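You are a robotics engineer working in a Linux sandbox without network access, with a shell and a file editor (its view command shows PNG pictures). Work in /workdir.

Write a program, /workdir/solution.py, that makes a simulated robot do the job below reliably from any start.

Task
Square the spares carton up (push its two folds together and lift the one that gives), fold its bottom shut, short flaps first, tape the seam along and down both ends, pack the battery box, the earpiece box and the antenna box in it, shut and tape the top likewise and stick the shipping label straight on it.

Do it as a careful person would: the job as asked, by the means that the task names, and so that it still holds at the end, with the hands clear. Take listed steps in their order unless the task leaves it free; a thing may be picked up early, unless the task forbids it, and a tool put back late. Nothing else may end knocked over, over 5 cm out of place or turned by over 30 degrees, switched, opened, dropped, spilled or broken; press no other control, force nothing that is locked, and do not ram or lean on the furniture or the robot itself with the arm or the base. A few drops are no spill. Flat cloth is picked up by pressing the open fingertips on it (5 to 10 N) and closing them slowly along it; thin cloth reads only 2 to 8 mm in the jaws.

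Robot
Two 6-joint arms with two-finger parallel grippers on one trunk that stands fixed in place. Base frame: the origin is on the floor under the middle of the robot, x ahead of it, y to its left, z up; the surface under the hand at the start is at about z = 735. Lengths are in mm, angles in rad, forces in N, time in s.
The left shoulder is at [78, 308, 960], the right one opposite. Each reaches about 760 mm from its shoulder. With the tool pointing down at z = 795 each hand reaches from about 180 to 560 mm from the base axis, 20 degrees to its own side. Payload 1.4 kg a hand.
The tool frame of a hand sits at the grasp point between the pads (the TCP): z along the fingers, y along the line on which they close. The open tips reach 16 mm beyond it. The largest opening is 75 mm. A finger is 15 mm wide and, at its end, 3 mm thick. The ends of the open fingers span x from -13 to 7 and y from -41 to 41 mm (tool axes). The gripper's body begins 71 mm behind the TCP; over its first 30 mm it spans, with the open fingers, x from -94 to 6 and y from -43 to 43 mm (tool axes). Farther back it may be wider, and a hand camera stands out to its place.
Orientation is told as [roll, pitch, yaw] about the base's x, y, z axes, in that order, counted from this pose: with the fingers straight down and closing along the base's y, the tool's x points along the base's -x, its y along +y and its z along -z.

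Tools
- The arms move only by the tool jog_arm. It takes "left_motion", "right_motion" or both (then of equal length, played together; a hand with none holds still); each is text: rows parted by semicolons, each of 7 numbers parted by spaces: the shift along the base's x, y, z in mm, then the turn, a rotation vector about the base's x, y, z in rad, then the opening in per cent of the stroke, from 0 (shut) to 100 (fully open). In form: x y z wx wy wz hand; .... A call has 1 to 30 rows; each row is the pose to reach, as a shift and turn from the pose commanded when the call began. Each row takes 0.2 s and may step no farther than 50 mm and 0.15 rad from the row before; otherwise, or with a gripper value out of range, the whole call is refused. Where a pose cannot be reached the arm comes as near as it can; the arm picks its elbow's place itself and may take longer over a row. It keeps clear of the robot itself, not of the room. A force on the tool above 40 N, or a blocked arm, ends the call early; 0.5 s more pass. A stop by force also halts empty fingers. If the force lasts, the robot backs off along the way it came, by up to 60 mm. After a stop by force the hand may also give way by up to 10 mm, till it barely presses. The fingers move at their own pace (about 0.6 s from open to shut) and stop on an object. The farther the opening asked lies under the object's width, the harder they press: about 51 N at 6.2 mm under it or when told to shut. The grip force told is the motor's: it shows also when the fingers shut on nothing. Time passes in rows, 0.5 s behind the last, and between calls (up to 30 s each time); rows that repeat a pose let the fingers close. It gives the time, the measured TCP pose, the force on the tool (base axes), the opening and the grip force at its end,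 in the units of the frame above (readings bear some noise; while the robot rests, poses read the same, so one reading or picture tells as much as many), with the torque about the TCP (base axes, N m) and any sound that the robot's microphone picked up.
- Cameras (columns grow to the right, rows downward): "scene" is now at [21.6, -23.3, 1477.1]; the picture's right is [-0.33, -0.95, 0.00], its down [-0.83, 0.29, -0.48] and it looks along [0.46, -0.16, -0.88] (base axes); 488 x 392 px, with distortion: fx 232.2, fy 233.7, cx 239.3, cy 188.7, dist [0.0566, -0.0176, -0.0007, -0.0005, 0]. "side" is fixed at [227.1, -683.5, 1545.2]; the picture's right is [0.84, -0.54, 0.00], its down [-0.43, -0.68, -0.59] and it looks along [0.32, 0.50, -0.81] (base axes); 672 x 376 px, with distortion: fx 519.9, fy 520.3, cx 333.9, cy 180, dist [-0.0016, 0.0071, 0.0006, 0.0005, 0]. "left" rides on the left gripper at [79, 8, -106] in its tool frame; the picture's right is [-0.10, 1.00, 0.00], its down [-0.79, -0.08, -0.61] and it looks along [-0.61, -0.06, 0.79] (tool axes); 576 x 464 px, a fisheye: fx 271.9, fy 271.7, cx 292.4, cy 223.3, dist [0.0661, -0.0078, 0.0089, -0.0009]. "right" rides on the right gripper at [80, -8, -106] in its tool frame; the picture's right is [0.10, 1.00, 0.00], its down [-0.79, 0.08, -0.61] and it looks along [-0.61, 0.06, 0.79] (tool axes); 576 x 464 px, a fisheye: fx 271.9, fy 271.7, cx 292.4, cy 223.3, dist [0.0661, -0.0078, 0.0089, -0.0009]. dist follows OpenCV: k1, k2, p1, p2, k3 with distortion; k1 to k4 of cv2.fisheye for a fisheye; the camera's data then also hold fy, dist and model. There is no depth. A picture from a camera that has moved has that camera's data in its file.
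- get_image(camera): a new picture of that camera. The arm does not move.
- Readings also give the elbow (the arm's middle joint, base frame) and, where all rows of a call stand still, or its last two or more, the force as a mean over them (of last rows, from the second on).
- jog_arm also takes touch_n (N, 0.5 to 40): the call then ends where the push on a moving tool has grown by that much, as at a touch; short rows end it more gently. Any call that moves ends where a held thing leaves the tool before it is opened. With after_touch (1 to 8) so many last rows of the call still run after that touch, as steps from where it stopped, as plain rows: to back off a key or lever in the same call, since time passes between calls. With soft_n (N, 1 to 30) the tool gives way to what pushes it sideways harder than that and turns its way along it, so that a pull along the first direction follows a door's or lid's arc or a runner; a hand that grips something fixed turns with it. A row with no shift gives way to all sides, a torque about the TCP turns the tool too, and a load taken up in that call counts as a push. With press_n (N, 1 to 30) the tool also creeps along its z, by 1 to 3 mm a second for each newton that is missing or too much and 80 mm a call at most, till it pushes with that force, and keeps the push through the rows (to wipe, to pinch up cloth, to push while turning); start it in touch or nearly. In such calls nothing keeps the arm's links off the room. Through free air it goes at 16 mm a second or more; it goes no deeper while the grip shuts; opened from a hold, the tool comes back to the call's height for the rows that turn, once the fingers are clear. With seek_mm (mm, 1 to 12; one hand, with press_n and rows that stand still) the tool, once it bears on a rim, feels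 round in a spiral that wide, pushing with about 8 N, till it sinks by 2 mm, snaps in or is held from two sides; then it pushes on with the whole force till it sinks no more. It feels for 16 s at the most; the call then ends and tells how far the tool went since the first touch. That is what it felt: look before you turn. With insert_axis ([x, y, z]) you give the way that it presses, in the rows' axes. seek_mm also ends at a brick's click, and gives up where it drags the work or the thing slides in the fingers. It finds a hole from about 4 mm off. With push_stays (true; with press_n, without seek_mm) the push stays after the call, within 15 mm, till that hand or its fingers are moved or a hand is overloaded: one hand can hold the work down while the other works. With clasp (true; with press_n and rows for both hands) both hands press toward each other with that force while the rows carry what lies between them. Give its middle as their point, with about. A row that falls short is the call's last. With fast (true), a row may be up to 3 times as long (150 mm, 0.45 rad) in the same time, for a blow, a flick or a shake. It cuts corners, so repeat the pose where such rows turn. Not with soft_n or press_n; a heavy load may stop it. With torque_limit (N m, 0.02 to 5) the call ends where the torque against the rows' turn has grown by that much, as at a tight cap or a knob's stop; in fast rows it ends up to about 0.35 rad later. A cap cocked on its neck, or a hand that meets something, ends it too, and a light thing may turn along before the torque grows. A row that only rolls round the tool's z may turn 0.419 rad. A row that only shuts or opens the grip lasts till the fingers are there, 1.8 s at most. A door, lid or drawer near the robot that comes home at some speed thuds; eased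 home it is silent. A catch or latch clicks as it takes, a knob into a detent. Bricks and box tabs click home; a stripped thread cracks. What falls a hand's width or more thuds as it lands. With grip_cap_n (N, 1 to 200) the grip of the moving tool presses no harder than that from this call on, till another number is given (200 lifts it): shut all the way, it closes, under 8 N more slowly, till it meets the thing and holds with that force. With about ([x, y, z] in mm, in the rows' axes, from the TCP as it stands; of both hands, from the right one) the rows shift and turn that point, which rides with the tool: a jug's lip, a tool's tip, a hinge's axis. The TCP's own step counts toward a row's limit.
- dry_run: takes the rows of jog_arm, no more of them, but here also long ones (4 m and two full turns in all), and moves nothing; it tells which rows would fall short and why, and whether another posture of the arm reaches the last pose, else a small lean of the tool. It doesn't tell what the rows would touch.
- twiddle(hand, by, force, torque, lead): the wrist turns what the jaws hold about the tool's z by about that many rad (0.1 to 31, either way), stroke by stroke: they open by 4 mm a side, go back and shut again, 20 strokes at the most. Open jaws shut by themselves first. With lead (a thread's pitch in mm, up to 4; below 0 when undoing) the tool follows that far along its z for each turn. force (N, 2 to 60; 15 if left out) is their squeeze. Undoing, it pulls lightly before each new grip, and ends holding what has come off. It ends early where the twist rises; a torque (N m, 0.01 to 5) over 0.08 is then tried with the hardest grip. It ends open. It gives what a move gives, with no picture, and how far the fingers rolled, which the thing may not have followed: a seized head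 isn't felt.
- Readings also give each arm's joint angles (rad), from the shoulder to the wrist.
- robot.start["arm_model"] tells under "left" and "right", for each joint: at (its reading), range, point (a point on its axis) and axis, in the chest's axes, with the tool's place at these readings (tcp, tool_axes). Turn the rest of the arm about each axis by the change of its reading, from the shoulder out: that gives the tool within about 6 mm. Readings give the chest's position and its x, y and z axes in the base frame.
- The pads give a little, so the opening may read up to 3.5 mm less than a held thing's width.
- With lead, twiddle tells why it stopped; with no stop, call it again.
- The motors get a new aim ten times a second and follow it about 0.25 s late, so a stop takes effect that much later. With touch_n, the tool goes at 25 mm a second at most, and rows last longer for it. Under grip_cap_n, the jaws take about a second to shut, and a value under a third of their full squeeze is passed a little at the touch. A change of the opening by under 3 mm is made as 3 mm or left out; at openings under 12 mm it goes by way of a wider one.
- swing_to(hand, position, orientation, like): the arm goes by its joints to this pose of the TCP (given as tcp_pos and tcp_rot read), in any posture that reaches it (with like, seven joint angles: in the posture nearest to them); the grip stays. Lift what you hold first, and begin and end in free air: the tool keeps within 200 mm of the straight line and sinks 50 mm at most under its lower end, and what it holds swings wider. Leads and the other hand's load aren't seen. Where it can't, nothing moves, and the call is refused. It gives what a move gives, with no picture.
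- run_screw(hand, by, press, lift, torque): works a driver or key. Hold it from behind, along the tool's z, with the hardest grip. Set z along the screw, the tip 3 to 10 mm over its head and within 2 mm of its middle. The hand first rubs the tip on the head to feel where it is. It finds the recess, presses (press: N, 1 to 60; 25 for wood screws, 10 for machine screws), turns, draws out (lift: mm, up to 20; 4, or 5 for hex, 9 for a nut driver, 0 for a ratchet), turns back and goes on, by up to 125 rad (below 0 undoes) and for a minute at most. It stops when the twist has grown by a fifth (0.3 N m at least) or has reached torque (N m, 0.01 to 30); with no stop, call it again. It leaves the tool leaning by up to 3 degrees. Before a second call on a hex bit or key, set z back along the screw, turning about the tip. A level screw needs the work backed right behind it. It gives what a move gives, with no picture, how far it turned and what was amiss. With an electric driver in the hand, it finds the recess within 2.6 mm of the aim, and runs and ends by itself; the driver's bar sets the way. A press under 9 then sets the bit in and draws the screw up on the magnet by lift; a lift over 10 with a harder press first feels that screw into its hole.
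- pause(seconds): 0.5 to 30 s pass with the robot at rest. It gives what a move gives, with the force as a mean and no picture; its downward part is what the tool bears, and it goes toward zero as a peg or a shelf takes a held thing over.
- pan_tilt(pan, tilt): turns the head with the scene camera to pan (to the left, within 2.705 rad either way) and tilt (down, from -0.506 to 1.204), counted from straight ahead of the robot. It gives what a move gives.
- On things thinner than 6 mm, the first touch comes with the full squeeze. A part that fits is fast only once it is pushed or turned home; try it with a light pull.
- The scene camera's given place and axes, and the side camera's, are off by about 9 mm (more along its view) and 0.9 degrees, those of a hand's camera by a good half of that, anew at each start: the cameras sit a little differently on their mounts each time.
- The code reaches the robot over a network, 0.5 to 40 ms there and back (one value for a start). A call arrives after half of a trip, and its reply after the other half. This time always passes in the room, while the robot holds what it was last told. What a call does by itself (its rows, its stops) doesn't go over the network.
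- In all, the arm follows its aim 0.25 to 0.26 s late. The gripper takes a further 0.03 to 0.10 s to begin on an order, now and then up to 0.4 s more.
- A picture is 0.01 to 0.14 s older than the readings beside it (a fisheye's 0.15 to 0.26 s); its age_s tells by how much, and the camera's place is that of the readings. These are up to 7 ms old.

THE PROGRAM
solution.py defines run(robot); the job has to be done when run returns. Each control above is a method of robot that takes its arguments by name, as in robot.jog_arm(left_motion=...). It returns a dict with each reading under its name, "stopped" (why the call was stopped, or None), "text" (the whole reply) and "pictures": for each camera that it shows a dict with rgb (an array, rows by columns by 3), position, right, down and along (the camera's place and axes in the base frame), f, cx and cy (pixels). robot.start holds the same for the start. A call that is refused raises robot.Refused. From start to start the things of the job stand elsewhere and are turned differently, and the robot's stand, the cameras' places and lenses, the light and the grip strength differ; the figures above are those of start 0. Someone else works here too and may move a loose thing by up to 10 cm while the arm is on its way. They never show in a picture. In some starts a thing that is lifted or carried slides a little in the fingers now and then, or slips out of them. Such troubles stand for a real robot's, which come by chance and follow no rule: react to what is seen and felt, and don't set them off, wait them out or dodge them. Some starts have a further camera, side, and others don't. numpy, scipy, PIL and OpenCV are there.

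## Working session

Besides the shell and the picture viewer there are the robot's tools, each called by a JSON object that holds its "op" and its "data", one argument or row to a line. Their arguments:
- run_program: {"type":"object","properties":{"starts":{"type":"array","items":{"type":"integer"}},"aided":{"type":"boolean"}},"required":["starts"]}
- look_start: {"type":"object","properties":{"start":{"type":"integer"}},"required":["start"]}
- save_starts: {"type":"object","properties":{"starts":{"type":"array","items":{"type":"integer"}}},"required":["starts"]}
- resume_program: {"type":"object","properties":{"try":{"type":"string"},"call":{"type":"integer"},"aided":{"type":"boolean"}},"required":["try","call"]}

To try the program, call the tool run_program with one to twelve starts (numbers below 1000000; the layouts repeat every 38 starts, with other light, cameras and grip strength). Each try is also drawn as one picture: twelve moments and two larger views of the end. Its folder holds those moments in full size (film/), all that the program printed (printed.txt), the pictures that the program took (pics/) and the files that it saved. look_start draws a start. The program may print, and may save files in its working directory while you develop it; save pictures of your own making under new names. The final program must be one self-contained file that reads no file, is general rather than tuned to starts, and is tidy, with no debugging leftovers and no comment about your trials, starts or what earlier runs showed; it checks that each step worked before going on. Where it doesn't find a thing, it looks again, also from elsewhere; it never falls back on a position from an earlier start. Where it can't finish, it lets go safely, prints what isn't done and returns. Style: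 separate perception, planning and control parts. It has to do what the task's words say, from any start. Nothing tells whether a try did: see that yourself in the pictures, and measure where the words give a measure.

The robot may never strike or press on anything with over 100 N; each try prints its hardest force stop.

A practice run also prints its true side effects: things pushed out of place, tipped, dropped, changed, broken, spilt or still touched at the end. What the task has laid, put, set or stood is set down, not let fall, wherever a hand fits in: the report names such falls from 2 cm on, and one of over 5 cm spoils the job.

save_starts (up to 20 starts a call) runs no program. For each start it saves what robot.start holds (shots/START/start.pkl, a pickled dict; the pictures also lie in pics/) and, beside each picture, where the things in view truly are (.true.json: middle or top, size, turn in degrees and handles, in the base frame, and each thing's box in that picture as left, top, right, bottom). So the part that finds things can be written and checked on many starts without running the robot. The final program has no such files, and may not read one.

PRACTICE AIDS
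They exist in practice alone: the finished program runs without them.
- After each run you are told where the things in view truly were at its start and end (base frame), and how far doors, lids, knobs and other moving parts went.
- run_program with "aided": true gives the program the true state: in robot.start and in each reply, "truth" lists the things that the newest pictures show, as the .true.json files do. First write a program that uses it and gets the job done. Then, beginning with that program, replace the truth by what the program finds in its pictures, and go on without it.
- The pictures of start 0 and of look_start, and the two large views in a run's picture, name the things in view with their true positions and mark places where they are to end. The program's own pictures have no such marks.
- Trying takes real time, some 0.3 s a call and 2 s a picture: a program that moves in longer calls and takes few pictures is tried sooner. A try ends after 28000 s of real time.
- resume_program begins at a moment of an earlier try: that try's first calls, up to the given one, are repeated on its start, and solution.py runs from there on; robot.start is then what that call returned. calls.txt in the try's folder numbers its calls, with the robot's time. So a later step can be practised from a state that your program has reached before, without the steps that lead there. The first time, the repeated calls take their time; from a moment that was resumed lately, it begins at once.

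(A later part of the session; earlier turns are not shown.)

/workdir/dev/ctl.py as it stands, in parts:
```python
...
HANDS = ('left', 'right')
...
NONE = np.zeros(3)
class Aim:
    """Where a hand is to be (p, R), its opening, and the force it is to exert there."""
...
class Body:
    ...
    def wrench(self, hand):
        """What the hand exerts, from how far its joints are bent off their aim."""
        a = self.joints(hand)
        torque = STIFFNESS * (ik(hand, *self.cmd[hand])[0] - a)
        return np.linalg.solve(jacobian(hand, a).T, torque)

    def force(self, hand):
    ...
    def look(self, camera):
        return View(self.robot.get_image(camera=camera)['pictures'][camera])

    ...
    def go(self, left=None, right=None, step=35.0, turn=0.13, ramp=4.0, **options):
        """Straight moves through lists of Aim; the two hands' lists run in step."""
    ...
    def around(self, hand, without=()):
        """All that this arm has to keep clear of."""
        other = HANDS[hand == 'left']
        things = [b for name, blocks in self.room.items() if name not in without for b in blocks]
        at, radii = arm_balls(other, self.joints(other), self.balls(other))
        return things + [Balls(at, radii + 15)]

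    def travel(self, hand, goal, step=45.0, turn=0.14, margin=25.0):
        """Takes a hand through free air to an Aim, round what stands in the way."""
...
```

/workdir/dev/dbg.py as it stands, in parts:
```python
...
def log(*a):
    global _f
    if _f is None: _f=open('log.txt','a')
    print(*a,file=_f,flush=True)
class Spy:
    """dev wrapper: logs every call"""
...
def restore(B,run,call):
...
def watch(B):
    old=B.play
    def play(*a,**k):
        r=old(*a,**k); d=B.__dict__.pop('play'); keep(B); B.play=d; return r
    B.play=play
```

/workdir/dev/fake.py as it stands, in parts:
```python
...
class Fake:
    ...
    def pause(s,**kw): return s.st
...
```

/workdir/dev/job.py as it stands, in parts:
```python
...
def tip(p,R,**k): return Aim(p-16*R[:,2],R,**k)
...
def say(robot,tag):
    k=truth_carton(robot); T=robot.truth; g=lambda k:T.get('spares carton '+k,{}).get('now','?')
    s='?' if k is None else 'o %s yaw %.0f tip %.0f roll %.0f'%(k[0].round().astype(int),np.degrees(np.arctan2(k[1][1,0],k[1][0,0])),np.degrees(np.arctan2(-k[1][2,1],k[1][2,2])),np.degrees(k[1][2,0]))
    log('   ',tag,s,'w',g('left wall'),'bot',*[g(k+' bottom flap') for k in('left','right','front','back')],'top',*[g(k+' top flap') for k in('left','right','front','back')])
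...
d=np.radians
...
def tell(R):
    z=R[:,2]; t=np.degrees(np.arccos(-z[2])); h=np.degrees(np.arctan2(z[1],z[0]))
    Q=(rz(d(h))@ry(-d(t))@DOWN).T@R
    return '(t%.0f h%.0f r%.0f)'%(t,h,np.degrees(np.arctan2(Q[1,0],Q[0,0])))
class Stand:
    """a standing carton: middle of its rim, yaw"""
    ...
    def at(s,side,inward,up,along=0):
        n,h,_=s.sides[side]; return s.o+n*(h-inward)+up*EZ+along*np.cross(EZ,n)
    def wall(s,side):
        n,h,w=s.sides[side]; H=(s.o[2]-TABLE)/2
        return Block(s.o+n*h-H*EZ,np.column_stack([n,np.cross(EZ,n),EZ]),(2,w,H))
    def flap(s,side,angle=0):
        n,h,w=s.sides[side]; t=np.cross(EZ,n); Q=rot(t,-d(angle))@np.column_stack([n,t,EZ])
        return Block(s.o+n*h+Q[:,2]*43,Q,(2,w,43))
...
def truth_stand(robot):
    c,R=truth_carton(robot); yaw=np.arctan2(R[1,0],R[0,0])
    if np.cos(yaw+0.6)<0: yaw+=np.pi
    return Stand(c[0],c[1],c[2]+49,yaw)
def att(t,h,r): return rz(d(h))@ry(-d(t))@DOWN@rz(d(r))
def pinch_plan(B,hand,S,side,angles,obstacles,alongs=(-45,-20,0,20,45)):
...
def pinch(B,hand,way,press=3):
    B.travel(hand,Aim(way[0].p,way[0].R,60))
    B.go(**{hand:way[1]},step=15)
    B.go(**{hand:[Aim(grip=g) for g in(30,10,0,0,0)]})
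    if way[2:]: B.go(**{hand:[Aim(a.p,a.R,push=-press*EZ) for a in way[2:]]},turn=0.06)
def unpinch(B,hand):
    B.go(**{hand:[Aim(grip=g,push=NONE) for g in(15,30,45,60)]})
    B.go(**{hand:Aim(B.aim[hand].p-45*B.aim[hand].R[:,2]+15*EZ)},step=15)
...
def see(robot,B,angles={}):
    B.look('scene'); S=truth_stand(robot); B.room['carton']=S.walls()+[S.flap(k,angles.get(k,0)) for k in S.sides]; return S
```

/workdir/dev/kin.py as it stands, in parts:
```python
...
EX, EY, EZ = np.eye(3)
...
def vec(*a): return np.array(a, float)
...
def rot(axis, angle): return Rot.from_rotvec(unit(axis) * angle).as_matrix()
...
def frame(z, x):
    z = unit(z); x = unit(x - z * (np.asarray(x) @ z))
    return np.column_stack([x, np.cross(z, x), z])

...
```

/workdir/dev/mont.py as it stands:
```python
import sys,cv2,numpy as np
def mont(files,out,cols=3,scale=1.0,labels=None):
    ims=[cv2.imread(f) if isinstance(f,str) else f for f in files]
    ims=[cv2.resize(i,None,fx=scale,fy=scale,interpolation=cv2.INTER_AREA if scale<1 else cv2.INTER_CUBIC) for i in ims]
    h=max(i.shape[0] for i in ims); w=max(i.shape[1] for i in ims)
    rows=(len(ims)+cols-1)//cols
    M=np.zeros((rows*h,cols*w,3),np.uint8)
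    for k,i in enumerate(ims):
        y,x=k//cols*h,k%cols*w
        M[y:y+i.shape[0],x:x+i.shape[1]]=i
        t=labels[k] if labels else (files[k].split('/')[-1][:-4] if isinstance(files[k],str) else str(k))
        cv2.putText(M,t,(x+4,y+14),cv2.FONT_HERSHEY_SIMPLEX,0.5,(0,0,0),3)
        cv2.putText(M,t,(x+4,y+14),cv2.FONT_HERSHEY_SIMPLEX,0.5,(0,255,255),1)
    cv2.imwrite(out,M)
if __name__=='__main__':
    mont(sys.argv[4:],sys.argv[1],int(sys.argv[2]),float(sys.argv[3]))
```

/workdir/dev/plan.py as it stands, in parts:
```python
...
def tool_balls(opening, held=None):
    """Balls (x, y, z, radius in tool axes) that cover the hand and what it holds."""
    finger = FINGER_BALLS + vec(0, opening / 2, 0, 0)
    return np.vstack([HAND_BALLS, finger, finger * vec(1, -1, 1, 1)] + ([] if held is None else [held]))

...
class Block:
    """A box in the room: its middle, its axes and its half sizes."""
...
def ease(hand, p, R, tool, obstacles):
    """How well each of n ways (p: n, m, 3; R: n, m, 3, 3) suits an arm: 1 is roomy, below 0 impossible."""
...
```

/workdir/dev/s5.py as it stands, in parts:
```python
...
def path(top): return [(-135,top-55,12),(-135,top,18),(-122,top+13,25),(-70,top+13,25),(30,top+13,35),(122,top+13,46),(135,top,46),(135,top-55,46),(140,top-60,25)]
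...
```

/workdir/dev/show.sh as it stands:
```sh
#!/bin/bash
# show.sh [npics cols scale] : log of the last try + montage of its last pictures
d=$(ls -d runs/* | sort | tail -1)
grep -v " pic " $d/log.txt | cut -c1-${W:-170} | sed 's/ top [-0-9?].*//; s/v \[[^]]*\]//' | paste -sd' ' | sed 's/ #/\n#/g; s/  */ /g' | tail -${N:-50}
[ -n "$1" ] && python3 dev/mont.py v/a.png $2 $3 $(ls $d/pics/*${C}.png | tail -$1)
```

```bash
cd /workdir; cat dev/plan.py dev/kin.py dev/gunx.py
```

```text
import numpy as np
from kin import *

def turns(axis, angle):
    """Rotation matrices about a coordinate axis for an array of angles."""
    angle = np.asarray(angle, float)
    R = np.zeros(angle.shape + (3, 3))
    i, j = (axis + 1) % 3, (axis + 2) % 3
    R[..., axis, axis] = 1
    R[..., i, i] = R[..., j, j] = np.cos(angle)
    R[..., j, i] = np.sin(angle)
    R[..., i, j] = -np.sin(angle)
    return R

def links(hand, a):
    """Shoulder, elbow, start of the forearm, wrist and TCP, and the tool's axes, for joint angles (..., 6)."""
    R = turns(2, a[..., 0])
    shoulder = BASE[hand] + R @ vec(20, 0, 0)
    R = R @ turns(1, a[..., 1])
    elbow = shoulder + R @ vec(0, 0, 264)
    R = R @ turns(1, a[..., 2])
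    fore, wrist = elbow + R @ vec(40, 0, 55), elbow + R @ vec(245, 0, 60)
    R = R @ turns(1, a[..., 3])
    hub = wrist + R @ vec(74, 0, 0)
    R = R @ turns(2, -a[..., 4]) @ turns(0, a[..., 5])
    return shoulder, elbow, fore, wrist, hub + R @ vec(166.3, 0, -44), R @ AHEAD

def solve(hand, p, R):
    """Joint angles for poses (..., 3), (..., 3, 3), and the least margin to a limit in rad."""
    w = p - 166.3 * R[..., 2] - 44 * R[..., 0] - BASE[hand]
    a0 = np.arctan2(w[..., 1], w[..., 0])
    M = turns(2, -a0) @ R @ AHEAD.T
    pitch = np.arctan2(-M[..., 2, 0], M[..., 0, 0])
    r, h = np.hypot(w[..., 0], w[..., 1]) - 20 - 74 * np.cos(pitch), w[..., 2] + 74 * np.sin(pitch)
    d = np.hypot(r, h)
    bend = np.arccos(np.clip((d * d - UPPER ** 2 - FORE ** 2) / (2 * UPPER * FORE), -1, 1))
    a1 = np.arctan2(r, h) - np.arctan2(FORE * np.sin(bend), UPPER + FORE * np.cos(bend))
    a2 = bend - np.pi / 2 + FORE_BEND
    a = np.stack([a0, a1, a2, pitch - a1 - a2, -np.arcsin(np.clip(M[..., 1, 0], -1, 1)),
                  np.arctan2(-M[..., 1, 2], M[..., 1, 1])], -1)
    return a, np.minimum(np.minimum(a - LIMIT_LO, LIMIT_HI - a).min(-1), (UPPER + FORE - 8 - d) / 100)

HAND_BALLS = np.array([(-44, 0, -200, 42), (-44, 0, -150, 42), (-66, 0, -92, 42), (-26, 0, -92, 42),
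                       (79, 0, -106, 25), (35, 0, -125, 14)], float)
FINGER_BALLS = np.array([(-3, 2, 9, 8), (-8, 5, -8, 13), (-18, 9, -32, 20), (-34, 12, -58, 26)], float)

def tool_balls(opening, held=None):
    """Balls (x, y, z, radius in tool axes) that cover the hand and what it holds."""
    finger = FINGER_BALLS + vec(0, opening / 2, 0, 0)
    return np.vstack([HAND_BALLS, finger, finger * vec(1, -1, 1, 1)] + ([] if held is None else [held]))

def arm_balls(hand, a, tool):
    shoulder, elbow, fore, wrist, p, R = links(hand, a)
    arm = [shoulder + (elbow - shoulder) * k for k in (0.3, 0.55, 0.8, 1)] + [fore + (wrist - fore) * k for k in (0, 0.25, 0.5, 0.75, 1)]
    at = np.concatenate([np.stack(arm, -2), p[..., None, :] + tool[:, :3] @ np.swapaxes(R, -1, -2)], -2)
    return at, np.r_[[40] * 4, [37] * 4, 40, tool[:, 3]]

class Block:
    """A box in the room: its middle, its axes and its half sizes."""
    def __init__(self, middle, R, half):
        self.middle, self.R, self.half = np.array(middle, float), R, np.array(half, float)
    def gap(self, pts):
        d = np.abs((pts - self.middle) @ self.R) - self.half
        return np.linalg.norm(np.maximum(d, 0), axis=-1) + np.minimum(d.max(-1), 0)

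class Balls:
    def __init__(self, at, radii):
        self.at, self.radii = at, radii
    def gap(self, pts):
        d2 = (pts * pts).sum(-1)[..., None] - 2 * pts @ self.at.T + (self.at * self.at).sum(-1)
        return (np.sqrt(np.maximum(d2, 0)) - self.radii).min(-1)

PLATFORM = Block((-32, 0, 593), np.eye(3), (200, 390, 300))
MAST = Block((0, 0, 1250), np.eye(3), (50, 50, 350))

def clearance(hand, a, tool, obstacles):
    """The least distance between the arm and the room, or its own hand and upper arm."""
    at, radii = arm_balls(hand, a, tool)
    gaps = [(o.gap(at) - radii).min(-1) for o in obstacles]
    gaps.append((PLATFORM.gap(at[..., 4:, :]) - radii[4:] - 5).min(-1))
    gaps.append((MAST.gap(at) - radii).min(-1))
    own = np.linalg.norm(at[..., :3, None, :] - at[..., None, 10:, :], axis=-1) - 40 - radii[10:]
    foot = np.linalg.norm(at[..., 9:, :] - BASE[hand], axis=-1) - 60 - radii[9:]
    return np.min(gaps + [own.min((-1, -2)), foot.min(-1)], 0)

def route(hand, start, goal, tool, obstacles, margin=25.0, level=None):
    """A short way through joint space that keeps clear; near its ends it may be as close as they are."""
    rng = np.random.default_rng(0)
    ends = np.array([start, goal])
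    end_gap = clearance(hand, ends, tool, obstacles) - 3
    end_at = links(hand, ends)[4]

    def rate(ways, steps):
        share = np.linspace(0, 1, steps)[:, None]
        a = (ways[:, :-1, None] * (1 - share) + ways[:, 1:, None] * share).reshape(len(ways), -1, 6)
        p = links(hand, a)[4]
        need = np.minimum(margin, (end_gap + 0.25 * np.linalg.norm(p[..., None, :] - end_at, axis=-1)).min(-1))
        short = np.maximum(need - clearance(hand, a, tool, obstacles), 0).max(-1)
        length = np.linalg.norm(np.diff(p, axis=1), axis=-1).sum(-1) + 150 * np.linalg.norm(np.diff(a, axis=1), axis=-1).sum(-1)
        return short, length + 300 * short

    way = start + (goal - start) * np.linspace(0, 1, 5)[:, None]
    short, cost = rate(way[None], 12)
    if short[0] == 0:
        return ends
    for spread in (0.5, 0.5, 0.35, 0.25, 0.15, 0.1, 0.06, 0.6, 0.6, 0.4, 0.4, 0.25, 0.15, 0.1, 0.05):
        ways = np.repeat(way[None], 100, 0)
        ways[1:, 1:-1] += spread * (0.6 * rng.normal(size=(99, 1, 6)) + 0.5 * rng.normal(size=(99, 3, 6))) * vec(0.6, 0.7, 0.7, 1, 1, 1)
        ways[:, 1:-1] = np.clip(ways[:, 1:-1], LIMIT_LO + vec(0.1, 0.1, 0.4, 0.1, 0.2, 0.1), LIMIT_HI - vec(0.1, 0.1, 0.1, 0.1, 0.2, 0.1))
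        short, cost = rate(ways, 8)
        way, short = ways[cost.argmin()], short[cost.argmin()]
        if short < 2 and spread < 0.07:
            break
    return way if short < 0.5 * margin else None

def attitudes(tilts=range(0, 81, 10), headings=range(0, 360, 15), rolls=range(0, 360, 30)):
    """Tool axes (n, 3, 3): tilted from straight down toward a heading, then rolled; all in degrees."""
    grid = np.radians([(t, h, r) for t in tilts for h in (headings if t else [0]) for r in rolls])
    return turns(2, grid[:, 1]) @ turns(1, -grid[:, 0]) @ DOWN @ turns(2, grid[:, 2])

def ease(hand, p, R, tool, obstacles):
    """How well each of n ways (p: n, m, 3; R: n, m, 3, 3) suits an arm: 1 is roomy, below 0 impossible."""
    a, margin = solve(hand, p, R)
    score = np.minimum(margin.min(-1) / 0.4, 1.5)
    if a.shape[1] > 1:
        score[np.abs(np.diff(a, axis=1)).max((1, 2)) > 1.6] = -1
    good = score > 0
    if good.any():
        room = np.minimum(clearance(hand, a[good], tool, obstacles).min(-1) / 30, 1.5)
        score[good] = np.minimum(score[good], room) + 0.1 * np.maximum(score[good], room) * (room > 0)
    return score

def best_attitude(hand, tips, tool, obstacles, choices=None):
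    """The fixed tool axes with which the fingertips best pass through these points."""
    R = (attitudes() if choices is None else choices)[:, None]
    p = np.asarray(tips)[None] - 16 * R[..., 2]
    score = ease(hand, p, np.broadcast_to(R, p.shape + (3,)), tool, obstacles)
    return R[score.argmax(), 0], score.max()

def sweep(hand, tips, R, tool):
    """The room that an arm takes while its fingertips pass through these points."""
    at, radii = arm_balls(hand, solve(hand, tips - 16 * R[:, 2], np.broadcast_to(R, tips.shape + (3,)))[0], tool)
    return Balls(at.reshape(-1, 3), np.tile(radii, len(tips)))

def best_pair(first, ways, tools, obstacles, tries=6):
    """Tool axes for both hands; ways: hand -> choices of fingertip paths. Gives hand -> (path, axes), and their ease."""
    second = 'left' if first == 'right' else 'right'
    R = attitudes()
    ranked = {}
    for hand in (first, second):
        tips = np.array(ways[hand])[:, None]
        p = (tips - 16 * R[None, :, None, :, 2]).reshape((-1,) + tips.shape[2:])
        axes = np.broadcast_to(np.tile(R, (len(tips), 1, 1))[:, None], p.shape + (3,))
        score = ease(hand, p, axes, tools[hand], obstacles)
        order = np.argsort(-score)[:400]
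        ranked[hand] = p[order], axes[order], score[order]
    best = -9, None
    (p1, R1, s1), (p2, R2, s2) = ranked[first], ranked[second]
    at, radii = arm_balls(second, solve(second, p2, R2)[0], tools[second])
    for i in range(0, 400, 8):
        if s1[i] > best[0]:
            tips = p1[i] + 16 * R1[i, 0, :, 2]
            room = (sweep(first, tips, R1[i, 0], tools[first]).gap(at) - radii).min((1, 2))
            score = np.minimum(np.minimum(s2, s1[i]), room / 40) + 0.02 * s2
            j = score.argmax()
            if score[j] > best[0]:
                best = score[j], {first: (tips, R1[i, 0]), second: (p2[j] + 16 * R2[j, 0, :, 2], R2[j, 0])}
    return best[1], best[0]
import numpy as np
from scipy.spatial.transform import Rotation as Rot

EX, EY, EZ = np.eye(3)
DOWN = np.diag([-1.0, 1.0, -1.0])          # tool axes with the fingers straight down
AHEAD = np.array([[0, 0, 1.0], [0, 1, 0], [-1, 0, 0]])
BASE = {'left': np.array([60.0, 300.0, 960.0]), 'right': np.array([60.0, -300.0, 960.0])}
LIMIT_LO = np.array([-2.58, -1.535, -1.535, -1.535, -1.535, -2.059])
LIMIT_HI = np.array([2.58, 2.059, 1.483, 1.535, 1.535, 2.059])
UPPER, FORE, FORE_BEND = 264.0, np.hypot(245, 60), np.arctan2(60, 245)

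def vec(*a): return np.array(a, float)
def unit(v): return np.asarray(v, float) / np.linalg.norm(v)
def rot(axis, angle): return Rot.from_rotvec(unit(axis) * angle).as_matrix()
def rx(a): return rot(EX, a)
def ry(a): return rot(EY, a)
def rz(a): return rot(EZ, a)
def rotvec(R): return Rot.from_matrix(R).as_rotvec()
def from_rpy(rpy): return Rot.from_euler('xyz', rpy).as_matrix() @ DOWN
def to_rpy(R): return Rot.from_matrix(R @ DOWN).as_euler('xyz')

def frame(z, x):
    z = unit(z); x = unit(x - z * (np.asarray(x) @ z))
    return np.column_stack([x, np.cross(z, x), z])

def joints_of(hand, q):
    s = 1 if hand == 'right' else -1
    return vec(s * q[0], q[1], q[3] - np.pi / 2, q[4], s * (q[5] - np.pi / 2), s * q[6])

def readings_of(hand, a):
    s = 1 if hand == 'right' else -1
    return [s * a[0], a[1], 0.0, a[2] + np.pi / 2, a[3], s * a[4] + np.pi / 2, s * a[5]]

def chain(hand, a):
    R = rz(a[0]); pts = [BASE[hand] + R @ vec(20, 0, 0)]
    for turn, link in ((ry(a[1]), (0, 0, 264)), (ry(a[2]), (245, 0, 60)), (ry(a[3]), (74, 0, 0)),
                       (rz(-a[4]) @ rx(a[5]), (166.3, 0, -44))):
        R = R @ turn
        pts.append(pts[-1] + R @ vec(*link))
    return pts, R @ AHEAD

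def fk(hand, a):
    pts, R = chain(hand, a)
    return pts[-1], R

def ik(hand, p, R):
    """Joint angles and the least margin to a limit in rad (below 0: out of reach)."""
    w = p - 166.3 * R[:, 2] - 44 * R[:, 0] - BASE[hand]
    a0 = np.arctan2(w[1], w[0])
    M = rz(-a0) @ R @ AHEAD.T
    a4 = -np.arcsin(np.clip(M[1, 0], -1, 1))
    pitch = np.arctan2(-M[2, 0], M[0, 0])
    a5 = np.arctan2(-M[1, 2], M[1, 1])
    r = np.hypot(w[0], w[1]) - 20 - 74 * np.cos(pitch)
    h = w[2] + 74 * np.sin(pitch)
    d = np.hypot(r, h)
    c = (d * d - UPPER ** 2 - FORE ** 2) / (2 * UPPER * FORE)
    bend = np.arccos(np.clip(c, -1, 1))
    a1 = np.arctan2(r, h) - np.arctan2(FORE * np.sin(bend), UPPER + FORE * np.cos(bend))
    a2 = bend - np.pi / 2 + FORE_BEND
    a = vec(a0, a1, a2, pitch - a1 - a2, a4, a5)
    margin = min((a - LIMIT_LO).min(), (LIMIT_HI - a).min(), (UPPER + FORE - 8 - d) / 100)
    return a, margin

def jacobian(hand, a):
    """6 x 6: shift of the TCP in mm and turn in rad for a unit turn of each joint."""
    pts, _ = chain(hand, a)
    R1 = rz(a[0]); R4 = R1 @ ry(a[1] + a[2] + a[3])
    axes = [EZ, R1 @ EY, R1 @ EY, R1 @ EY, -R4 @ EZ, R4 @ rz(-a[4]) @ EX]
    at = [BASE[hand], pts[0], pts[1], pts[2], pts[3], pts[3]]
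    return np.column_stack([np.r_[np.cross(z, pts[-1] - o), z] for z, o in zip(axes, at)])

def between(a, b, share):
    return a[0] + (b[0] - a[0]) * share, Rot.from_rotvec(rotvec(b[1] @ a[1].T) * share).as_matrix() @ a[1]
from dbg import *
from ctl import *
GRASP_R=ry(-np.radians(45))@DOWN; GRASP_P=vec(-54,-17,-4); ROLLER=vec(140,-49.5,0)
def gun(roller,phi,heading=0.0,push=None,grip=None):
    s,c=np.sin(np.radians(phi)),np.cos(np.radians(phi))
    G=rz(heading)@np.column_stack([(s,0,-c),(c,0,s),(0,-1,0)])
    return Aim(roller+G@(GRASP_P-ROLLER),G@GRASP_R,grip,push)
def roller_now(B):
    p,R=B.pose('right'); G=R@GRASP_R.T
    return p+G@(ROLLER-GRASP_P), round(np.degrees(np.arctan2(G[0,0],-G[2,0])),1)
def roller_true(T):
    d=vec(*T['handles'][0])-vec(*T['centre']); phi=np.arctan2(-d[0],d[2])-np.arctan2(17,93)
    s,c=np.sin(phi),np.cos(phi)
    return vec(*T['centre'])+140*vec(s,0,-c)-49.5*vec(c,0,s),round(np.degrees(phi),1),T['yaw'],T['tilt']
```

```bash
cd /workdir; W=190 C=side N=70 dev/show.sh 2 2 0.9
```

```text
restore err 0.3000000000000007
#62 t105 L [ 332 200 1021] F[-2 1 -3] w0.0 fold right s+ [ 0. 60. 20. -30. 0.] 1.00
#63 t109 R [ 561 -200 1047] F[-7 -5 -3] w0.0 
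#64 t111 R [ 571 -200 1008] F[4 1 4] w0.0 (-30, 62) o [ 451 -120 871] yaw -35 tip 90 roll -0 w 86.6 bot 0.0 -0.5 0.3 1.1 [-0.6 0.2 -2.4]
#66 t112 R [ 549 -186 1007] F[2 0 4] w0.0 (0, 60) o [ 438 -114 871] yaw -36 tip 90 roll 0 w 86.8 bot 0.0 6.4 0.3 1.1 [-2.1 0.5 -2.1]
#68 t113 R [ 528 -171 1003] F[ 2 -1 4] w0.0 (30, 50) o [ 421 -102 871] yaw -36 tip 90 roll -0 w 86.7 bot 0.0 8.8 0.3 1.1 [-1.4 0.9 -3.5]
#70 t114 R [ 519 -163 996] F[ 2 -1 8] w0.0 (52, 28) o [ 421 -101 871] yaw -36 tip 90 roll -0 w 86.7 bot 0.0 15.7 0.3 1.1 [-0.7 1.5 -6.8]
#72 t116 R [ 502 -148 951] F[-1 1 8] w0.0 (63, 0) o [390 -80 871] yaw -34 tip 90 roll 0 w 86.7 bot -0.0 21.9 0.3 0.4 [-0.1 0.1 -4. ]
#74 t117 R [ 505 -148 942] F[-8 -4 7] w0.0 (58, -25) o [396 -84 877] yaw -34 tip 90 roll -3 w 86.7 bot -0.0 25.8 0.3 0.4 [ 1.9 -0.7 -9.4]
#76 t118 R [ 527 -157 936] F[-4 -2 12] w0.0 (45, -45) o [416 -94 892] yaw -34 tip 89 roll -11 w 86.7 bot -0.0 37.8 0.3 0.3 [ 2.1 -0.2 -12.2]
#78 t133 pause {'seconds': 15} 
#79 t136 R [ 498 -154 1046] F[ 0 0 -1] w0.0 free o [377 -76 871] yaw -33 tip 90 roll -0 w 87.4 bot -0.2 20.4 0.3 0.2 pinch right l- (70, 30, -1) 0.73 (t30 h-33 r-0)
#81 t140 R [ 389 -186 1032] F[5 4 2] w45.3 
#82 t141 R [ 389 -186 988] F[2 2 2] w45.3 
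#83 t142 R [ 389 -185 987] F[0 0 0] w2.5 
#84 t143 R [ 388 -185 986] F[-2 -1 0] w2.5 pinched o [374 -81 872] yaw -32 tip 90 roll -0 w 85.6 bot -0.2 19.0 3.7 0.2 fold left s- [ 0. 50. 20. -60. -30.] 0.86
#86 t146 L [ 238 11 1050] F[ 0 3 -3] w0.0 
#87 t148 L [246 6 996] F[ 1 -1 2] w0.0 (-22, 62) o [374 -81 872] yaw -32 tip 90 roll -0 w 85.7 bot -0.2 19.0 3.6 0.2 [ 0.7 -1.6 -1.6]
#89 t149 L [276 -13 987] F[-2 3 -2] w0.0 (22, 62) o [387 -92 872] yaw -32 tip 90 roll 0 w 75.0 bot 1.3 19.0 3.6 -2.9 [ 1.3 -1.1 -0.3]
#91 t151 L [299 -28 971] F[-6 6 0] w0.0 (50, 38) o [ 402 -115 872] yaw -33 tip 90 roll 0 w 58.4 bot 0.2 16.3 3.5 -7.0 [ 1.9 -2.1 -2.1]
#93 t152 L [320 -41 944] F[-4 6 1] w0.0 (63, 0) o [ 410 -142 872] yaw -33 tip 90 roll 0 w 39.7 bot -1.0 10.5 3.5 -6.9 [ 0.6 -1.5 -3.7]
#95 t153 L [325 -46 929] F[1 2 3] w0.0 (58, -25) o [ 410 -153 872] yaw -33 tip 90 roll 0 w 32.2 bot -1.5 8.9 3.6 -6.5 [-0.2 -1.5 -5.9]
#97 t154 L [317 -42 904] F[ 4 -3 3] w0.0 (45, -45) o [ 410 -156 872] yaw -33 tip 90 roll 0 w 31.2 bot -1.7 8.4 3.8 -6.2 [-0.8 -0.4 -3.9]
#99 t170 pause {'seconds': 15} 
#101 t173 L [ 307 -35 1060] F[-1 0 -3] w0.0 free o [ 410 -155 872] yaw -33 tip 90 roll 0 w 31.6 bot -1.8 8.3 3.9 -6.0 fold left l+ [ 0. 70. 60. -75. -60.] 1.65
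#103 t175 L [ 470 -41 1045] F[-7 2 -2] w0.0 
#104 t176 L [466 -48 990] F[1 0 1] w0.0 (-22, 62) o [ 410 -155 872] yaw -33 tip 90 roll 0 w 32.0 bot -1.8 8.2 3.9 -5.9 [ 0.2 -0.7 -0.5]
#106 t177 L [454 -66 986] F[-4 2 0] w0.0 (0, 62) o [ 410 -155 872] yaw -33 tip 90 roll 0 w 32.0 bot -1.8 8.2 3.9 -5.9 [ 0.1 -0.3 -0.1]
#108 t178 L [446 -79 986] F[0 0 0] w0.0 (15, 62) o [ 410 -155 872] yaw -33 tip 90 roll 0 w 32.0 bot -1.8 8.2 3.9 -5.9 [ 0.2 -0.3 -0.1]
#110 t179 L [439 -91 985] F[ 5 -2 1] w0.0 (30, 58) o [ 410 -155 872] yaw -33 tip 90 roll 0 w 31.9 bot -1.9 8.1 4.0 -5.8 [-0.1 -0.9 -0.3]
#112 t181 L [ 436 -105 970] F[-2 4 -2] w0.0 (50, 38) o [ 407 -162 872] yaw -33 tip 90 roll -0 w 29.2 bot -2.6 7.3 4.6 -5.3 [-0.9 -2.2 -0.8]
#114 t182 L [ 429 -117 940] F[-1 3 2] w0.0 (63, 2) o [ 405 -167 872] yaw -32 tip 90 roll -0 w 26.4 bot -3.2 6.9 5.1 -5.2 [-1. -2.4 -1.8]
```

View /workdir/runs/036_start14/film.png

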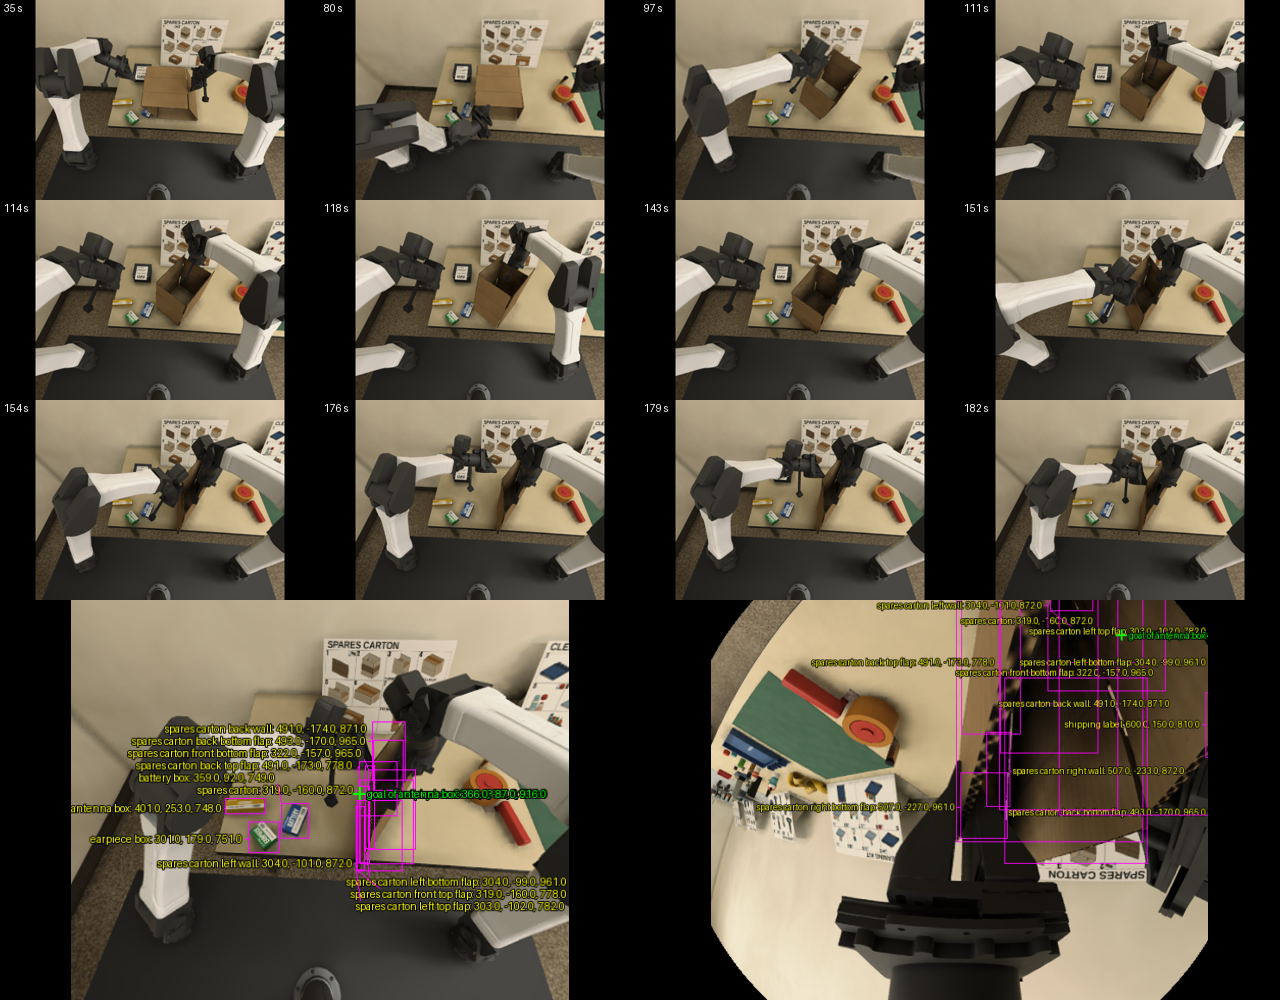

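```bash
cd /workdir; ls runs | tail -9 | paste -sd' '; for r in 033 034; do echo == $r; tail -n +3 runs/${r}*/solution.py; grep -v " pic " runs/${r}*/log.txt | cut -c1-150 | paste -sd' ' | sed 's/ #/\n#/g; s/  */ /g; s/ top .*//' | head -24; done
```

```text
028_start14 029_start14 030_start14 031_start14 032_start14 033_start14 034_start14 035_start14 036_start14
== 033
from job import *
def run(robot):
    robot=Spy(robot); B=Body(robot); restore(B,'030',91); watch(B)
    B.look('scene'); truth_room(B,robot); S=truth_stand(robot)
    B.room['carton']=S.walls()+[S.flap(k) for k in S.sides]
    B.travel('right',Aim(vec(400,-380,1020),att(30,0,0),0))
    W=pinch_plan(B,'left',S,'l+',(0,-4,12,22),B.around('left',['carton'])+[S.flap(k) for k in('s-','l-')],alongs=(30,60))
    pinch(B,'left',W[:3],3)
    B.look('scene'); say(robot,'pinched'); S=truth_stand(robot)
    for side,way in(('s+',[(20,120),(35,55),(60,0),(42,-42),(22,-55)]),('s-',[(-35,120),(-25,60),(25,60),(48,40),(60,0),(42,-42),(22,-55)])):
        R=push_flap(robot,B,'right',side,way,[S.flap('l-'),S.flap('l+',-4)],S)
        B.go(right=[tip(S.at(side,*w),R) for w in((42,-42),(65,0),(80,70),(80,120))],step=15); B.look('scene'); say(robot,'free')
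    B.look('side')
    B.travel('right',Aim(vec(400,-380,1020),att(30,0,0),0))
    for a in W[3:]:
        B.go(left=Aim(a.p,a.R,push=-5*EZ),turn=0.06); B.look('scene'); say(robot,'long'); log(B.wrench('left'))
    B.look('side')
restore err 0.19999999999998863
#93 t116 R [ 401 -380 1019] F[ 5 -2 3] w0.0 pinch left l+ (30, -60, 1) 0.23 (t60 h-5 r-0)
#94 t120 L [ 468 -63 1035] F[-4 7 -4] w45.3 
#95 t121 L [468 -63 992] F[ 1 -2 2] w45.3 
#96 t123 L [468 -62 991] F[0 0 0] w2.8 
#97 t124 L [468 -56 990] F[ 4 -4 6] w2.8 pinched o [ 491. -150. 874.] u [100 -8 0] v [ 0 -3 -100] wall 90.0 bot 1.2 54.7 -1.3 -0.2
== 034
from job import *
def run(robot):
    robot=Spy(robot); B=Body(robot); restore(B,'030',91); watch(B)
    B.look('scene'); truth_room(B,robot); S=truth_stand(robot)
    B.room['carton']=S.walls()+[S.flap(k) for k in S.sides]
    B.travel('left',Aim(vec(350,250,1020),att(30,0,0),0))
    R=att(32,-5,0); P=lambda f,r=62:S.at('s+',r*np.sin(d(f)),r*np.cos(d(f))-2)
    ang=lambda:robot.truth['spares carton right bottom flap']['now']
    B.travel('right',tip(S.at('s+',35,100),att(42,-5,0),grip=0))
    B.go(right=tip(P(45),R))
    def press(fs):
        nonlocal S
        for f in fs:
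            B.go(right=tip(P(f),R,push=-3*EZ),step=10); B.look('scene'); B.look('right'); S=truth_stand(robot); log('f',f,ang(),S.o.round(),B.force('right'))
    def free(f):
        B.go(right=[tip(P(g),R,push=NONE) for g in range(f,30,-20)],step=40); B.look('scene'); log('free',ang())
        robot.pause(seconds=5); B.look('scene'); log('later',ang())
    press((70,90,105)); free(90)
    press((70,90,105)); robot.pause(seconds=20); free(90)
    press((80,105,120,135,150)); B.look('side'); free(135)
restore err 0.19999999999998863
#93 t117 L [ 350 249 1020] F[-3 1 -4] w0.0 
#94 t118 R [ 566 -157 1033] F[-8 -4 -4] w0.0 
#95 t119 R [ 561 -156 977] F[3 2 1] w0.0 
#96 t120 R [ 548 -156 949] F[6 1 3] w0.0 f 70 84.6 [ 488. -152. 920.] [-0.9 -0.1 -1.7]
#99 t122 R [ 546 -157 932] F[3 1 3] w0.0 f 90 99.5 [ 488. -152. 920.] [-1.5 -0. -2.2]
#102 t123 R [ 547 -156 922] F[-2 -1 4] w0.0 f 105 108.3 [ 488. -152. 920.] [-0.3 0.2 -4.1]
#105 t124 R [ 552 -157 973] F[-9 -3 -3] w0.0 free 61.4
#107 t130 pause {'seconds': 5} later 61.4
#109 t131 R [ 544 -156 947] F[10 4 3] w0.0 f 70 86.3 [ 486. -152. 920.] [-1.2 -0.2 -1.3]
#112 t132 R [ 542 -156 930] F[-1 -3 2] w0.0 f 90 101.1 [ 486. -152. 920.] [-1.5 -0.1 -1.8]
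#115 t133 R [ 543 -157 920] F[6 2 3] w0.0 f 105 110.2 [ 486. -152. 920.] [-0.4 0.1 -3.7]
#118 t154 pause {'seconds': 20} 
#119 t155 R [ 552 -156 971] F[-10 -3 -3] w0.0 free 66.1
#121 t161 pause {'seconds': 5} later 66.1
#123 t162 R [ 540 -157 937] F[-6 -2 -1] w0.0 f 80 94.7 [ 484. -154. 920.] [-0.9 -0.2 -1.3]
#126 t163 R [ 540 -157 914] F[2 1 4] w0.0 f 105 114.2 [ 484. -154. 920.] [-0.4 -0.1 -2.3]
#129 t164 R [ 543 -159 904] F[-2 -1 4] w0.0 f 120 122.3 [ 484. -154. 920.] [ 0.7 0.1 -4.2]
#132 t165 R [ 550 -159 889] F[-8 -2 3] w0.0 f 135 137.5 [ 484. -154. 920.] [ 0.9 0.2 -4. ]
#135 t166 R [ 557 -160 874] F[-1 0 2] w0.0 f 150 150.6 [ 484. -154. 920.] [ 1. 0. -3.2]
#139 t168 R [ 561 -160 984] F[-7 -1 -3] w0.0 free 80.0
#141 t174 pause {'seconds': 5} later 80.0
```

```bash
cd /workdir
cat > solution.py <<'E'
import sys
sys.path.insert(0,'/workdir/dev')
from job import *
def run(robot):
    robot=Spy(robot); B=Body(robot); restore(B,'035',60); watch(B)
    S=see(robot,B)
    B.travel('left',Aim(vec(330,250,1020),att(30,-20,0),0))
    ang=lambda:robot.truth['spares carton right bottom flap']['now']
    A=(0,15,30,45,60,70)
    W=pinch_plan(B,'right',S,'s+',A,B.around('right',['carton'])+[f(k) for k in('l-','l+','s-') for f in(S.flap,S.wall)])
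    pinch(B,'right',W[:2])
    for a,w in zip(A[1:],W[2:]):
        B.go(right=Aim(w.p,w.R,push=-3*EZ),turn=0.06); B.look('scene'); say(robot,a); log(B.wrench('right'))
    B.look('side')
    unpinch(B,'right')
    S=see(robot,B,{'s+':35}); say(robot,'free')
    R=att(32,-5,0); P=lambda f,r=62:S.at('s+',r*np.sin(d(f)),r*np.cos(d(f))-2)
    B.travel('right',tip(S.at('s+',25,105),att(42,-5,0),grip=0))
    B.go(right=tip(P(25),R))
    def press(fs):
        nonlocal S
        for f in fs:
            B.go(right=tip(P(f),R,push=-3*EZ),step=10); B.look('scene'); S=truth_stand(robot); log('f',f,ang(),S.o.round(),B.force('right'))
    def free(f):
        B.go(right=[tip(P(g),R,push=NONE) for g in range(f,10,-20)],step=40); B.look('scene'); log('free',ang())
    press((45,60,75)); free(70)
    for n in(1,4,10):
        press((50,75))
        t=time.time()
        for i in range(n): robot.pause(seconds=30)
        log('real',time.time()-t); free(70)
E
python3 dev/fake.py 035 60; tail -3 /tmp/fk/log.txt; grep pinch /tmp/fk/log.txt
```

```text
#61 pic scene
#62 t104   L [ 330  251 1016] F[-6  3 -3] w0.0  {'taken': ''}
pinch right s+ (-45, 30, 1) -0.35 (t30 h55 r-180)
pinch right s+ (-45, 30, 1) -0.35 (t30 h55 r-180)Traceback (most recent call last):
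  File "/workdir/dev/fake.py", line 43, in <module>
    runpy.run_path('/workdir/solution.py')['run'](Fake(st)); print('fake ok')
    ~~~~~~~~~~~~~~~~~~~~~~~~~~~~~~~~~~~~~~~~~~~~~^^^^^^^^^^
  File "/workdir/solution.py", line 11, in run
    pinch(B,'right',W[:2])
    ~~~~~^^^^^^^^^^^^^^^^^
  File "/workdir/dev/job.py", line 72, in pinch
    B.travel(hand,Aim(way[0].p,way[0].R,60))
    ~~~~~~~~^^^^^^^^^^^^^^^^^^^^^^^^^^^^^^^^
  File "/workdir/dev/ctl.py", line 122, in travel
    self.command(hand, goal)
    ~~~~~~~~~~~~^^^^^^^^^^^^
  File "/workdir/dev/ctl.py", line 55, in command
    raise RuntimeError('%s out of reach %s %s %.2f' % (hand, aim.p, np.degrees(a), margin))
RuntimeError: right out of reach [ 523.7 -227.7 1033. ] [ -3.9  22.7 -14.   64.5 -25.2 125.3] -0.13
```

```bash
cd /workdir; mkdir -p /tmp/w; cat > dev/t1.py <<'E'
import os; os.chdir('/tmp/w')
import job
from job import *
job.log=print
table=[Block((700, 0, 700), np.eye(3), (500, 1200, 35))]
for rim in(920,836):
 for x,y,yaw in((450,-120,-35),(420,-100,-35),(450,-120,-60),(450,-100,-90)):
  S=Stand(x,y,rim,d(yaw)); print('---',rim,x,y,yaw)
  for side in('s+','s-'):
    for hand in HANDS:
        out=[]
        for A in((0,15,30),(0,15,30,45),(0,15,30,45,60)):
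            job.log=lambda *a:out.append('%s %s'%(a[3],a[4]))
            pinch_plan(None,hand,S,side,A,table+[f(k) for k in S.sides if k!=side for f in(S.flap,S.wall)],alongs=(-45,-20,0,20,45))
        print(side,hand,*out)
E
PYTHONPATH=dev python3 dev/t1.py
```

```text
Traceback (most recent call last):
  File "/workdir/dev/t1.py", line 2, in <module>
    import job
  File "/workdir/dev/job.py", line 2, in <module>
    from ctl import *
  File "/workdir/dev/ctl.py", line 3, in <module>
    from cam import View
  File "/workdir/dev/cam.py", line 1, in <module>
    import numpy as np, cv2
ModuleNotFoundError: No module named 'cv2'
```

```bash
cd /workdir; echo $PYTHONPATH; python3 dev/t1.py
```

```text
--- 920 450 -120 -35
s+ left (-45, -60, -1) -4.53 (-45, -60, -1) -4.53 (-45, -60, -1) -4.53
s+ right (-20, 40, -1) 0.55 (0, 40, -1) 0.41 (-20, 30, -1) -0.18
s- left (45, 60, 1) -1.39 (45, 60, 1) -1.87 (45, 60, 1) -2.34
s- right (20, -30, 1) 0.96 (0, -40, 1) 0.44 (45, -30, 1) -0.03
--- 920 420 -100 -35
s+ left (-45, -60, -1) -3.66 (-45, -60, -1) -3.66 (-45, -60, -1) -3.66
s+ right (0, 40, -1) 0.65 (0, 40, -1) 0.45 (-20, 30, -1) -0.18
s- left (45, 60, 1) -1.17 (45, 60, 1) -1.90 (45, 60, 1) -2.35
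s- right (20, -30, 1) 0.99 (0, -40, 1) 0.45 (20, -30, 1) -0.18
--- 920 450 -120 -60
s+ left (45, 60, 1) -4.46 (45, 60, 1) -4.46 (45, 60, 1) -4.46
s+ right (-20, 30, -1) 0.99 (-20, 20, -1) 0.50 (0, 20, -1) -0.16
s- left (-45, -60, -1) -1.34 (-45, -60, -1) -1.83 (-45, -60, -1) -2.31
s- right (20, -30, 1) 0.99 (20, -20, 1) 0.74 (45, -10, 1) -0.00
--- 920 450 -100 -90
s+ left (-45, 60, 1) -0.49 (-45, 60, 1) -0.49 (-45, 60, 1) -0.49
s+ right (-20, 30, -1) 0.98 (0, 40, -1) 0.45 (-20, 30, -1) -0.18
s- left (0, -50, 1) 0.39 (-20, -60, 1) -0.08 (0, -60, 1) -0.80
s- right (20, -40, 1) 0.56 (0, -40, 1) 0.41 (20, -30, 1) -0.18
--- 836 450 -120 -35
s+ left (-45, -60, -1) -4.07 (-45, -60, -1) -4.07 (-45, -60, -1) -4.07
s+ right (-20, 30, -1) 0.99 (-20, 20, -1) 0.46 (-45, 10, -1) 0.05
s- left (45, 40, 1) -1.11 (45, 60, 1) -1.49 (45, 60, 1) -1.98
s- right (20, -20, 1) 1.13 (20, -20, 1) 0.70 (45, -20, 1) -0.08
--- 836 420 -100 -35
s+ left (-45, -60, -1) -3.18 (-45, -60, -1) -3.18 (-45, -60, -1) -3.18
s+ right (-20, 20, -1) 1.04 (-20, 20, -1) 0.77 (-45, 10, -1) 0.10
s- left (0, 50, 1) -0.69 (45, 60, 1) -1.31 (45, 60, 1) -1.97
s- right (20, -20, 1) 1.15 (20, -20, 1) 0.74 (0, -20, 1) -0.16
--- 836 450 -120 -60
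s+ left (45, 60, 1) -4.00 (45, 60, 1) -4.00 (45, 60, 1) -4.00
s+ right (-20, 20, -1) 1.15 (-20, 20, -1) 0.78 (-45, 10, -1) 0.12
s- left (-45, -60, 1) -1.08 (-45, -60, -1) -1.45 (-45, -60, -1) -1.95
s- right (20, -20, 1) 1.15 (20, -20, 1) 0.78 (45, -10, 1) 0.12
--- 836 450 -100 -90
s+ left (-45, 60, 1) -0.28 (-45, 60, 1) -0.28 (-45, 60, 1) -0.28
s+ right (-20, 20, -1) 1.14 (-20, 20, -1) 0.72 (0, 20, -1) -0.04
s- left (20, -40, 1) 0.49 (-20, -60, 1) -0.08 (45, -50, 1) -0.67
s- right (20, -30, 1) 0.99 (0, -40, 1) 0.45 (45, -10, 1) -0.03
```

```bash
cd /workdir; cat >> dev/job.py <<'E'
CREASE=((40,40,0,70),(39,20,.3,70),(44,0,.6,70),(48,-18,.85,70),(44,-36,1,70),(36,-46,1,70))
def crease_plan(B,hand,S,side,obstacles,alongs=(-20,0,20),top=45):
    """pinch, turn to top, open, press with the outer finger"""
    n,h,w=S.sides[side]; t=np.cross(EZ,n); P=[];Rs=[];par=[]
    def axes(f,lean,roll):
        z=-np.cos(d(lean))*EZ+np.sin(d(lean))*t
        return rot(t,-d(f))@frame(z,roll*np.cross(n,z))
    for s in alongs:
      for lean in range(-50,51,10):
        for roll in(1,-1):
          for f1 in(-15,0,15,30):
            for lean1 in(lean,lean*0.6,lean*0.3):
                R=[axes(f,lean,roll) for f in(0,0,top/2,top)]
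                p=[S.at(side,r*np.sin(d(f)),r*np.cos(d(f)),s) for f,r in((0,113),(0,70),(top/2,70),(top,70))]
                for i,u,k,g in CREASE:
                    Q=axes(top+(f1-top)*k,lean+(lean1-lean)*k,roll); y=Q[:,1]*np.sign(R[0][:,1]@n)
                    R.append(Q); p.append(S.at(side,i,u,s+16*np.sin(d(lean)))-16*Q[:,2]-y*(0.375*g+1))
                P.append(p); Rs.append(R); par.append((s,lean,roll,f1,lean1))
    P,Rs=np.array(P),np.array(Rs)
    sc=np.min([ease(hand,P[:,:2],Rs[:,:2],tool_balls(45),obstacles),ease(hand,P[:,1:4],Rs[:,1:4],tool_balls(4),obstacles),
               ease(hand,P[:,3:],Rs[:,3:],tool_balls(52),obstacles)],0)
    i=sc.argmax(); log('crease',hand,side,par[i],'%.2f'%sc[i],tell(Rs[i,1]))
    return [Aim(p,R) for p,R in zip(P[i],Rs[i])]
E
cat > solution.py <<'E'
import sys
sys.path.insert(0,'/workdir/dev')
from job import *
def run(robot):
    robot=Spy(robot); B=Body(robot); restore(B,'035',60); watch(B)
    S=see(robot,B)
    B.travel('left',Aim(vec(330,250,1020),att(30,-20,0),0))
    def tell_(tag): B.look('scene'); say(robot,tag); log(B.force('right'))
    for side,holds,A in(('s+',(0,1,3,8),{'s+':70}),('s-',(4,),{'s+':80,'s-':70})):
        W=crease_plan(B,'right',S,side,B.around('right',['carton'])+[b for k in S.sides if k!=side for b in(S.flap(k,80*(k=='s+')),S.wall(k))])
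        pinch(B,'right',W[:2]); tell_('pinched')
        for w in W[2:4]:
            B.go(right=Aim(w.p,w.R,push=-3*EZ),turn=0.06); tell_('turn')
        B.go(right=[Aim(W[3].p+(W[4].p-W[3].p)*k/7,grip=10*k,push=-2*EZ) for k in range(1,8)]); tell_('open')
        for w,c in zip(W[5:],CREASE[1:]):
            B.go(right=Aim(w.p,w.R,push=-3*EZ),step=10,turn=0.06); tell_(c[:2])
        B.look('side')
        for n in holds:
            B.go(right=W[6:],step=20)
            t=time.time()
            for i in range(n): robot.pause(seconds=30)
            log('real',time.time()-t); tell_('held')
            B.go(right=W[-2:4:-1]+[Aim(W[5].p+25*EZ)],step=25); tell_('free')
        B.go(right=Aim(W[5].p+100*EZ,push=NONE))
        S=see(robot,B,A)
E
python3 dev/fake.py 035 60; grep crease /tmp/fk/log.txt
```

```text
crease right s+ (-20, 30, -1, -15, 30) -0.09 (t30 h55 r0)Traceback (most recent call last):
  File "/workdir/dev/fake.py", line 43, in <module>
    runpy.run_path('/workdir/solution.py')['run'](Fake(st)); print('fake ok')
    ~~~~~~~~~~~~~~~~~~~~~~~~~~~~~~~~~~~~~~~~~~~~~^^^^^^^^^^
  File "/workdir/solution.py", line 11, in run
    pinch(B,'right',W[:2]); tell_('pinched')
    ~~~~~^^^^^^^^^^^^^^^^^
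  File "/workdir/dev/job.py", line 72, in pinch
    B.travel(hand,Aim(way[0].p,way[0].R,60))
    ~~~~~~~~^^^^^^^^^^^^^^^^^^^^^^^^^^^^^^^^
  File "/workdir/dev/ctl.py", line 122, in travel
    self.command(hand, goal)
    ~~~~~~~~~~~~^^^^^^^^^^^^
  File "/workdir/dev/ctl.py", line 55, in command
    raise RuntimeError('%s out of reach %s %s %.2f' % (hand, aim.p, np.degrees(a), margin))
RuntimeError: right out of reach [ 538.2 -207.3 1033. ] [  7.1  45.6 -61.1  84.2 -21.7 -43.4] -0.03
```

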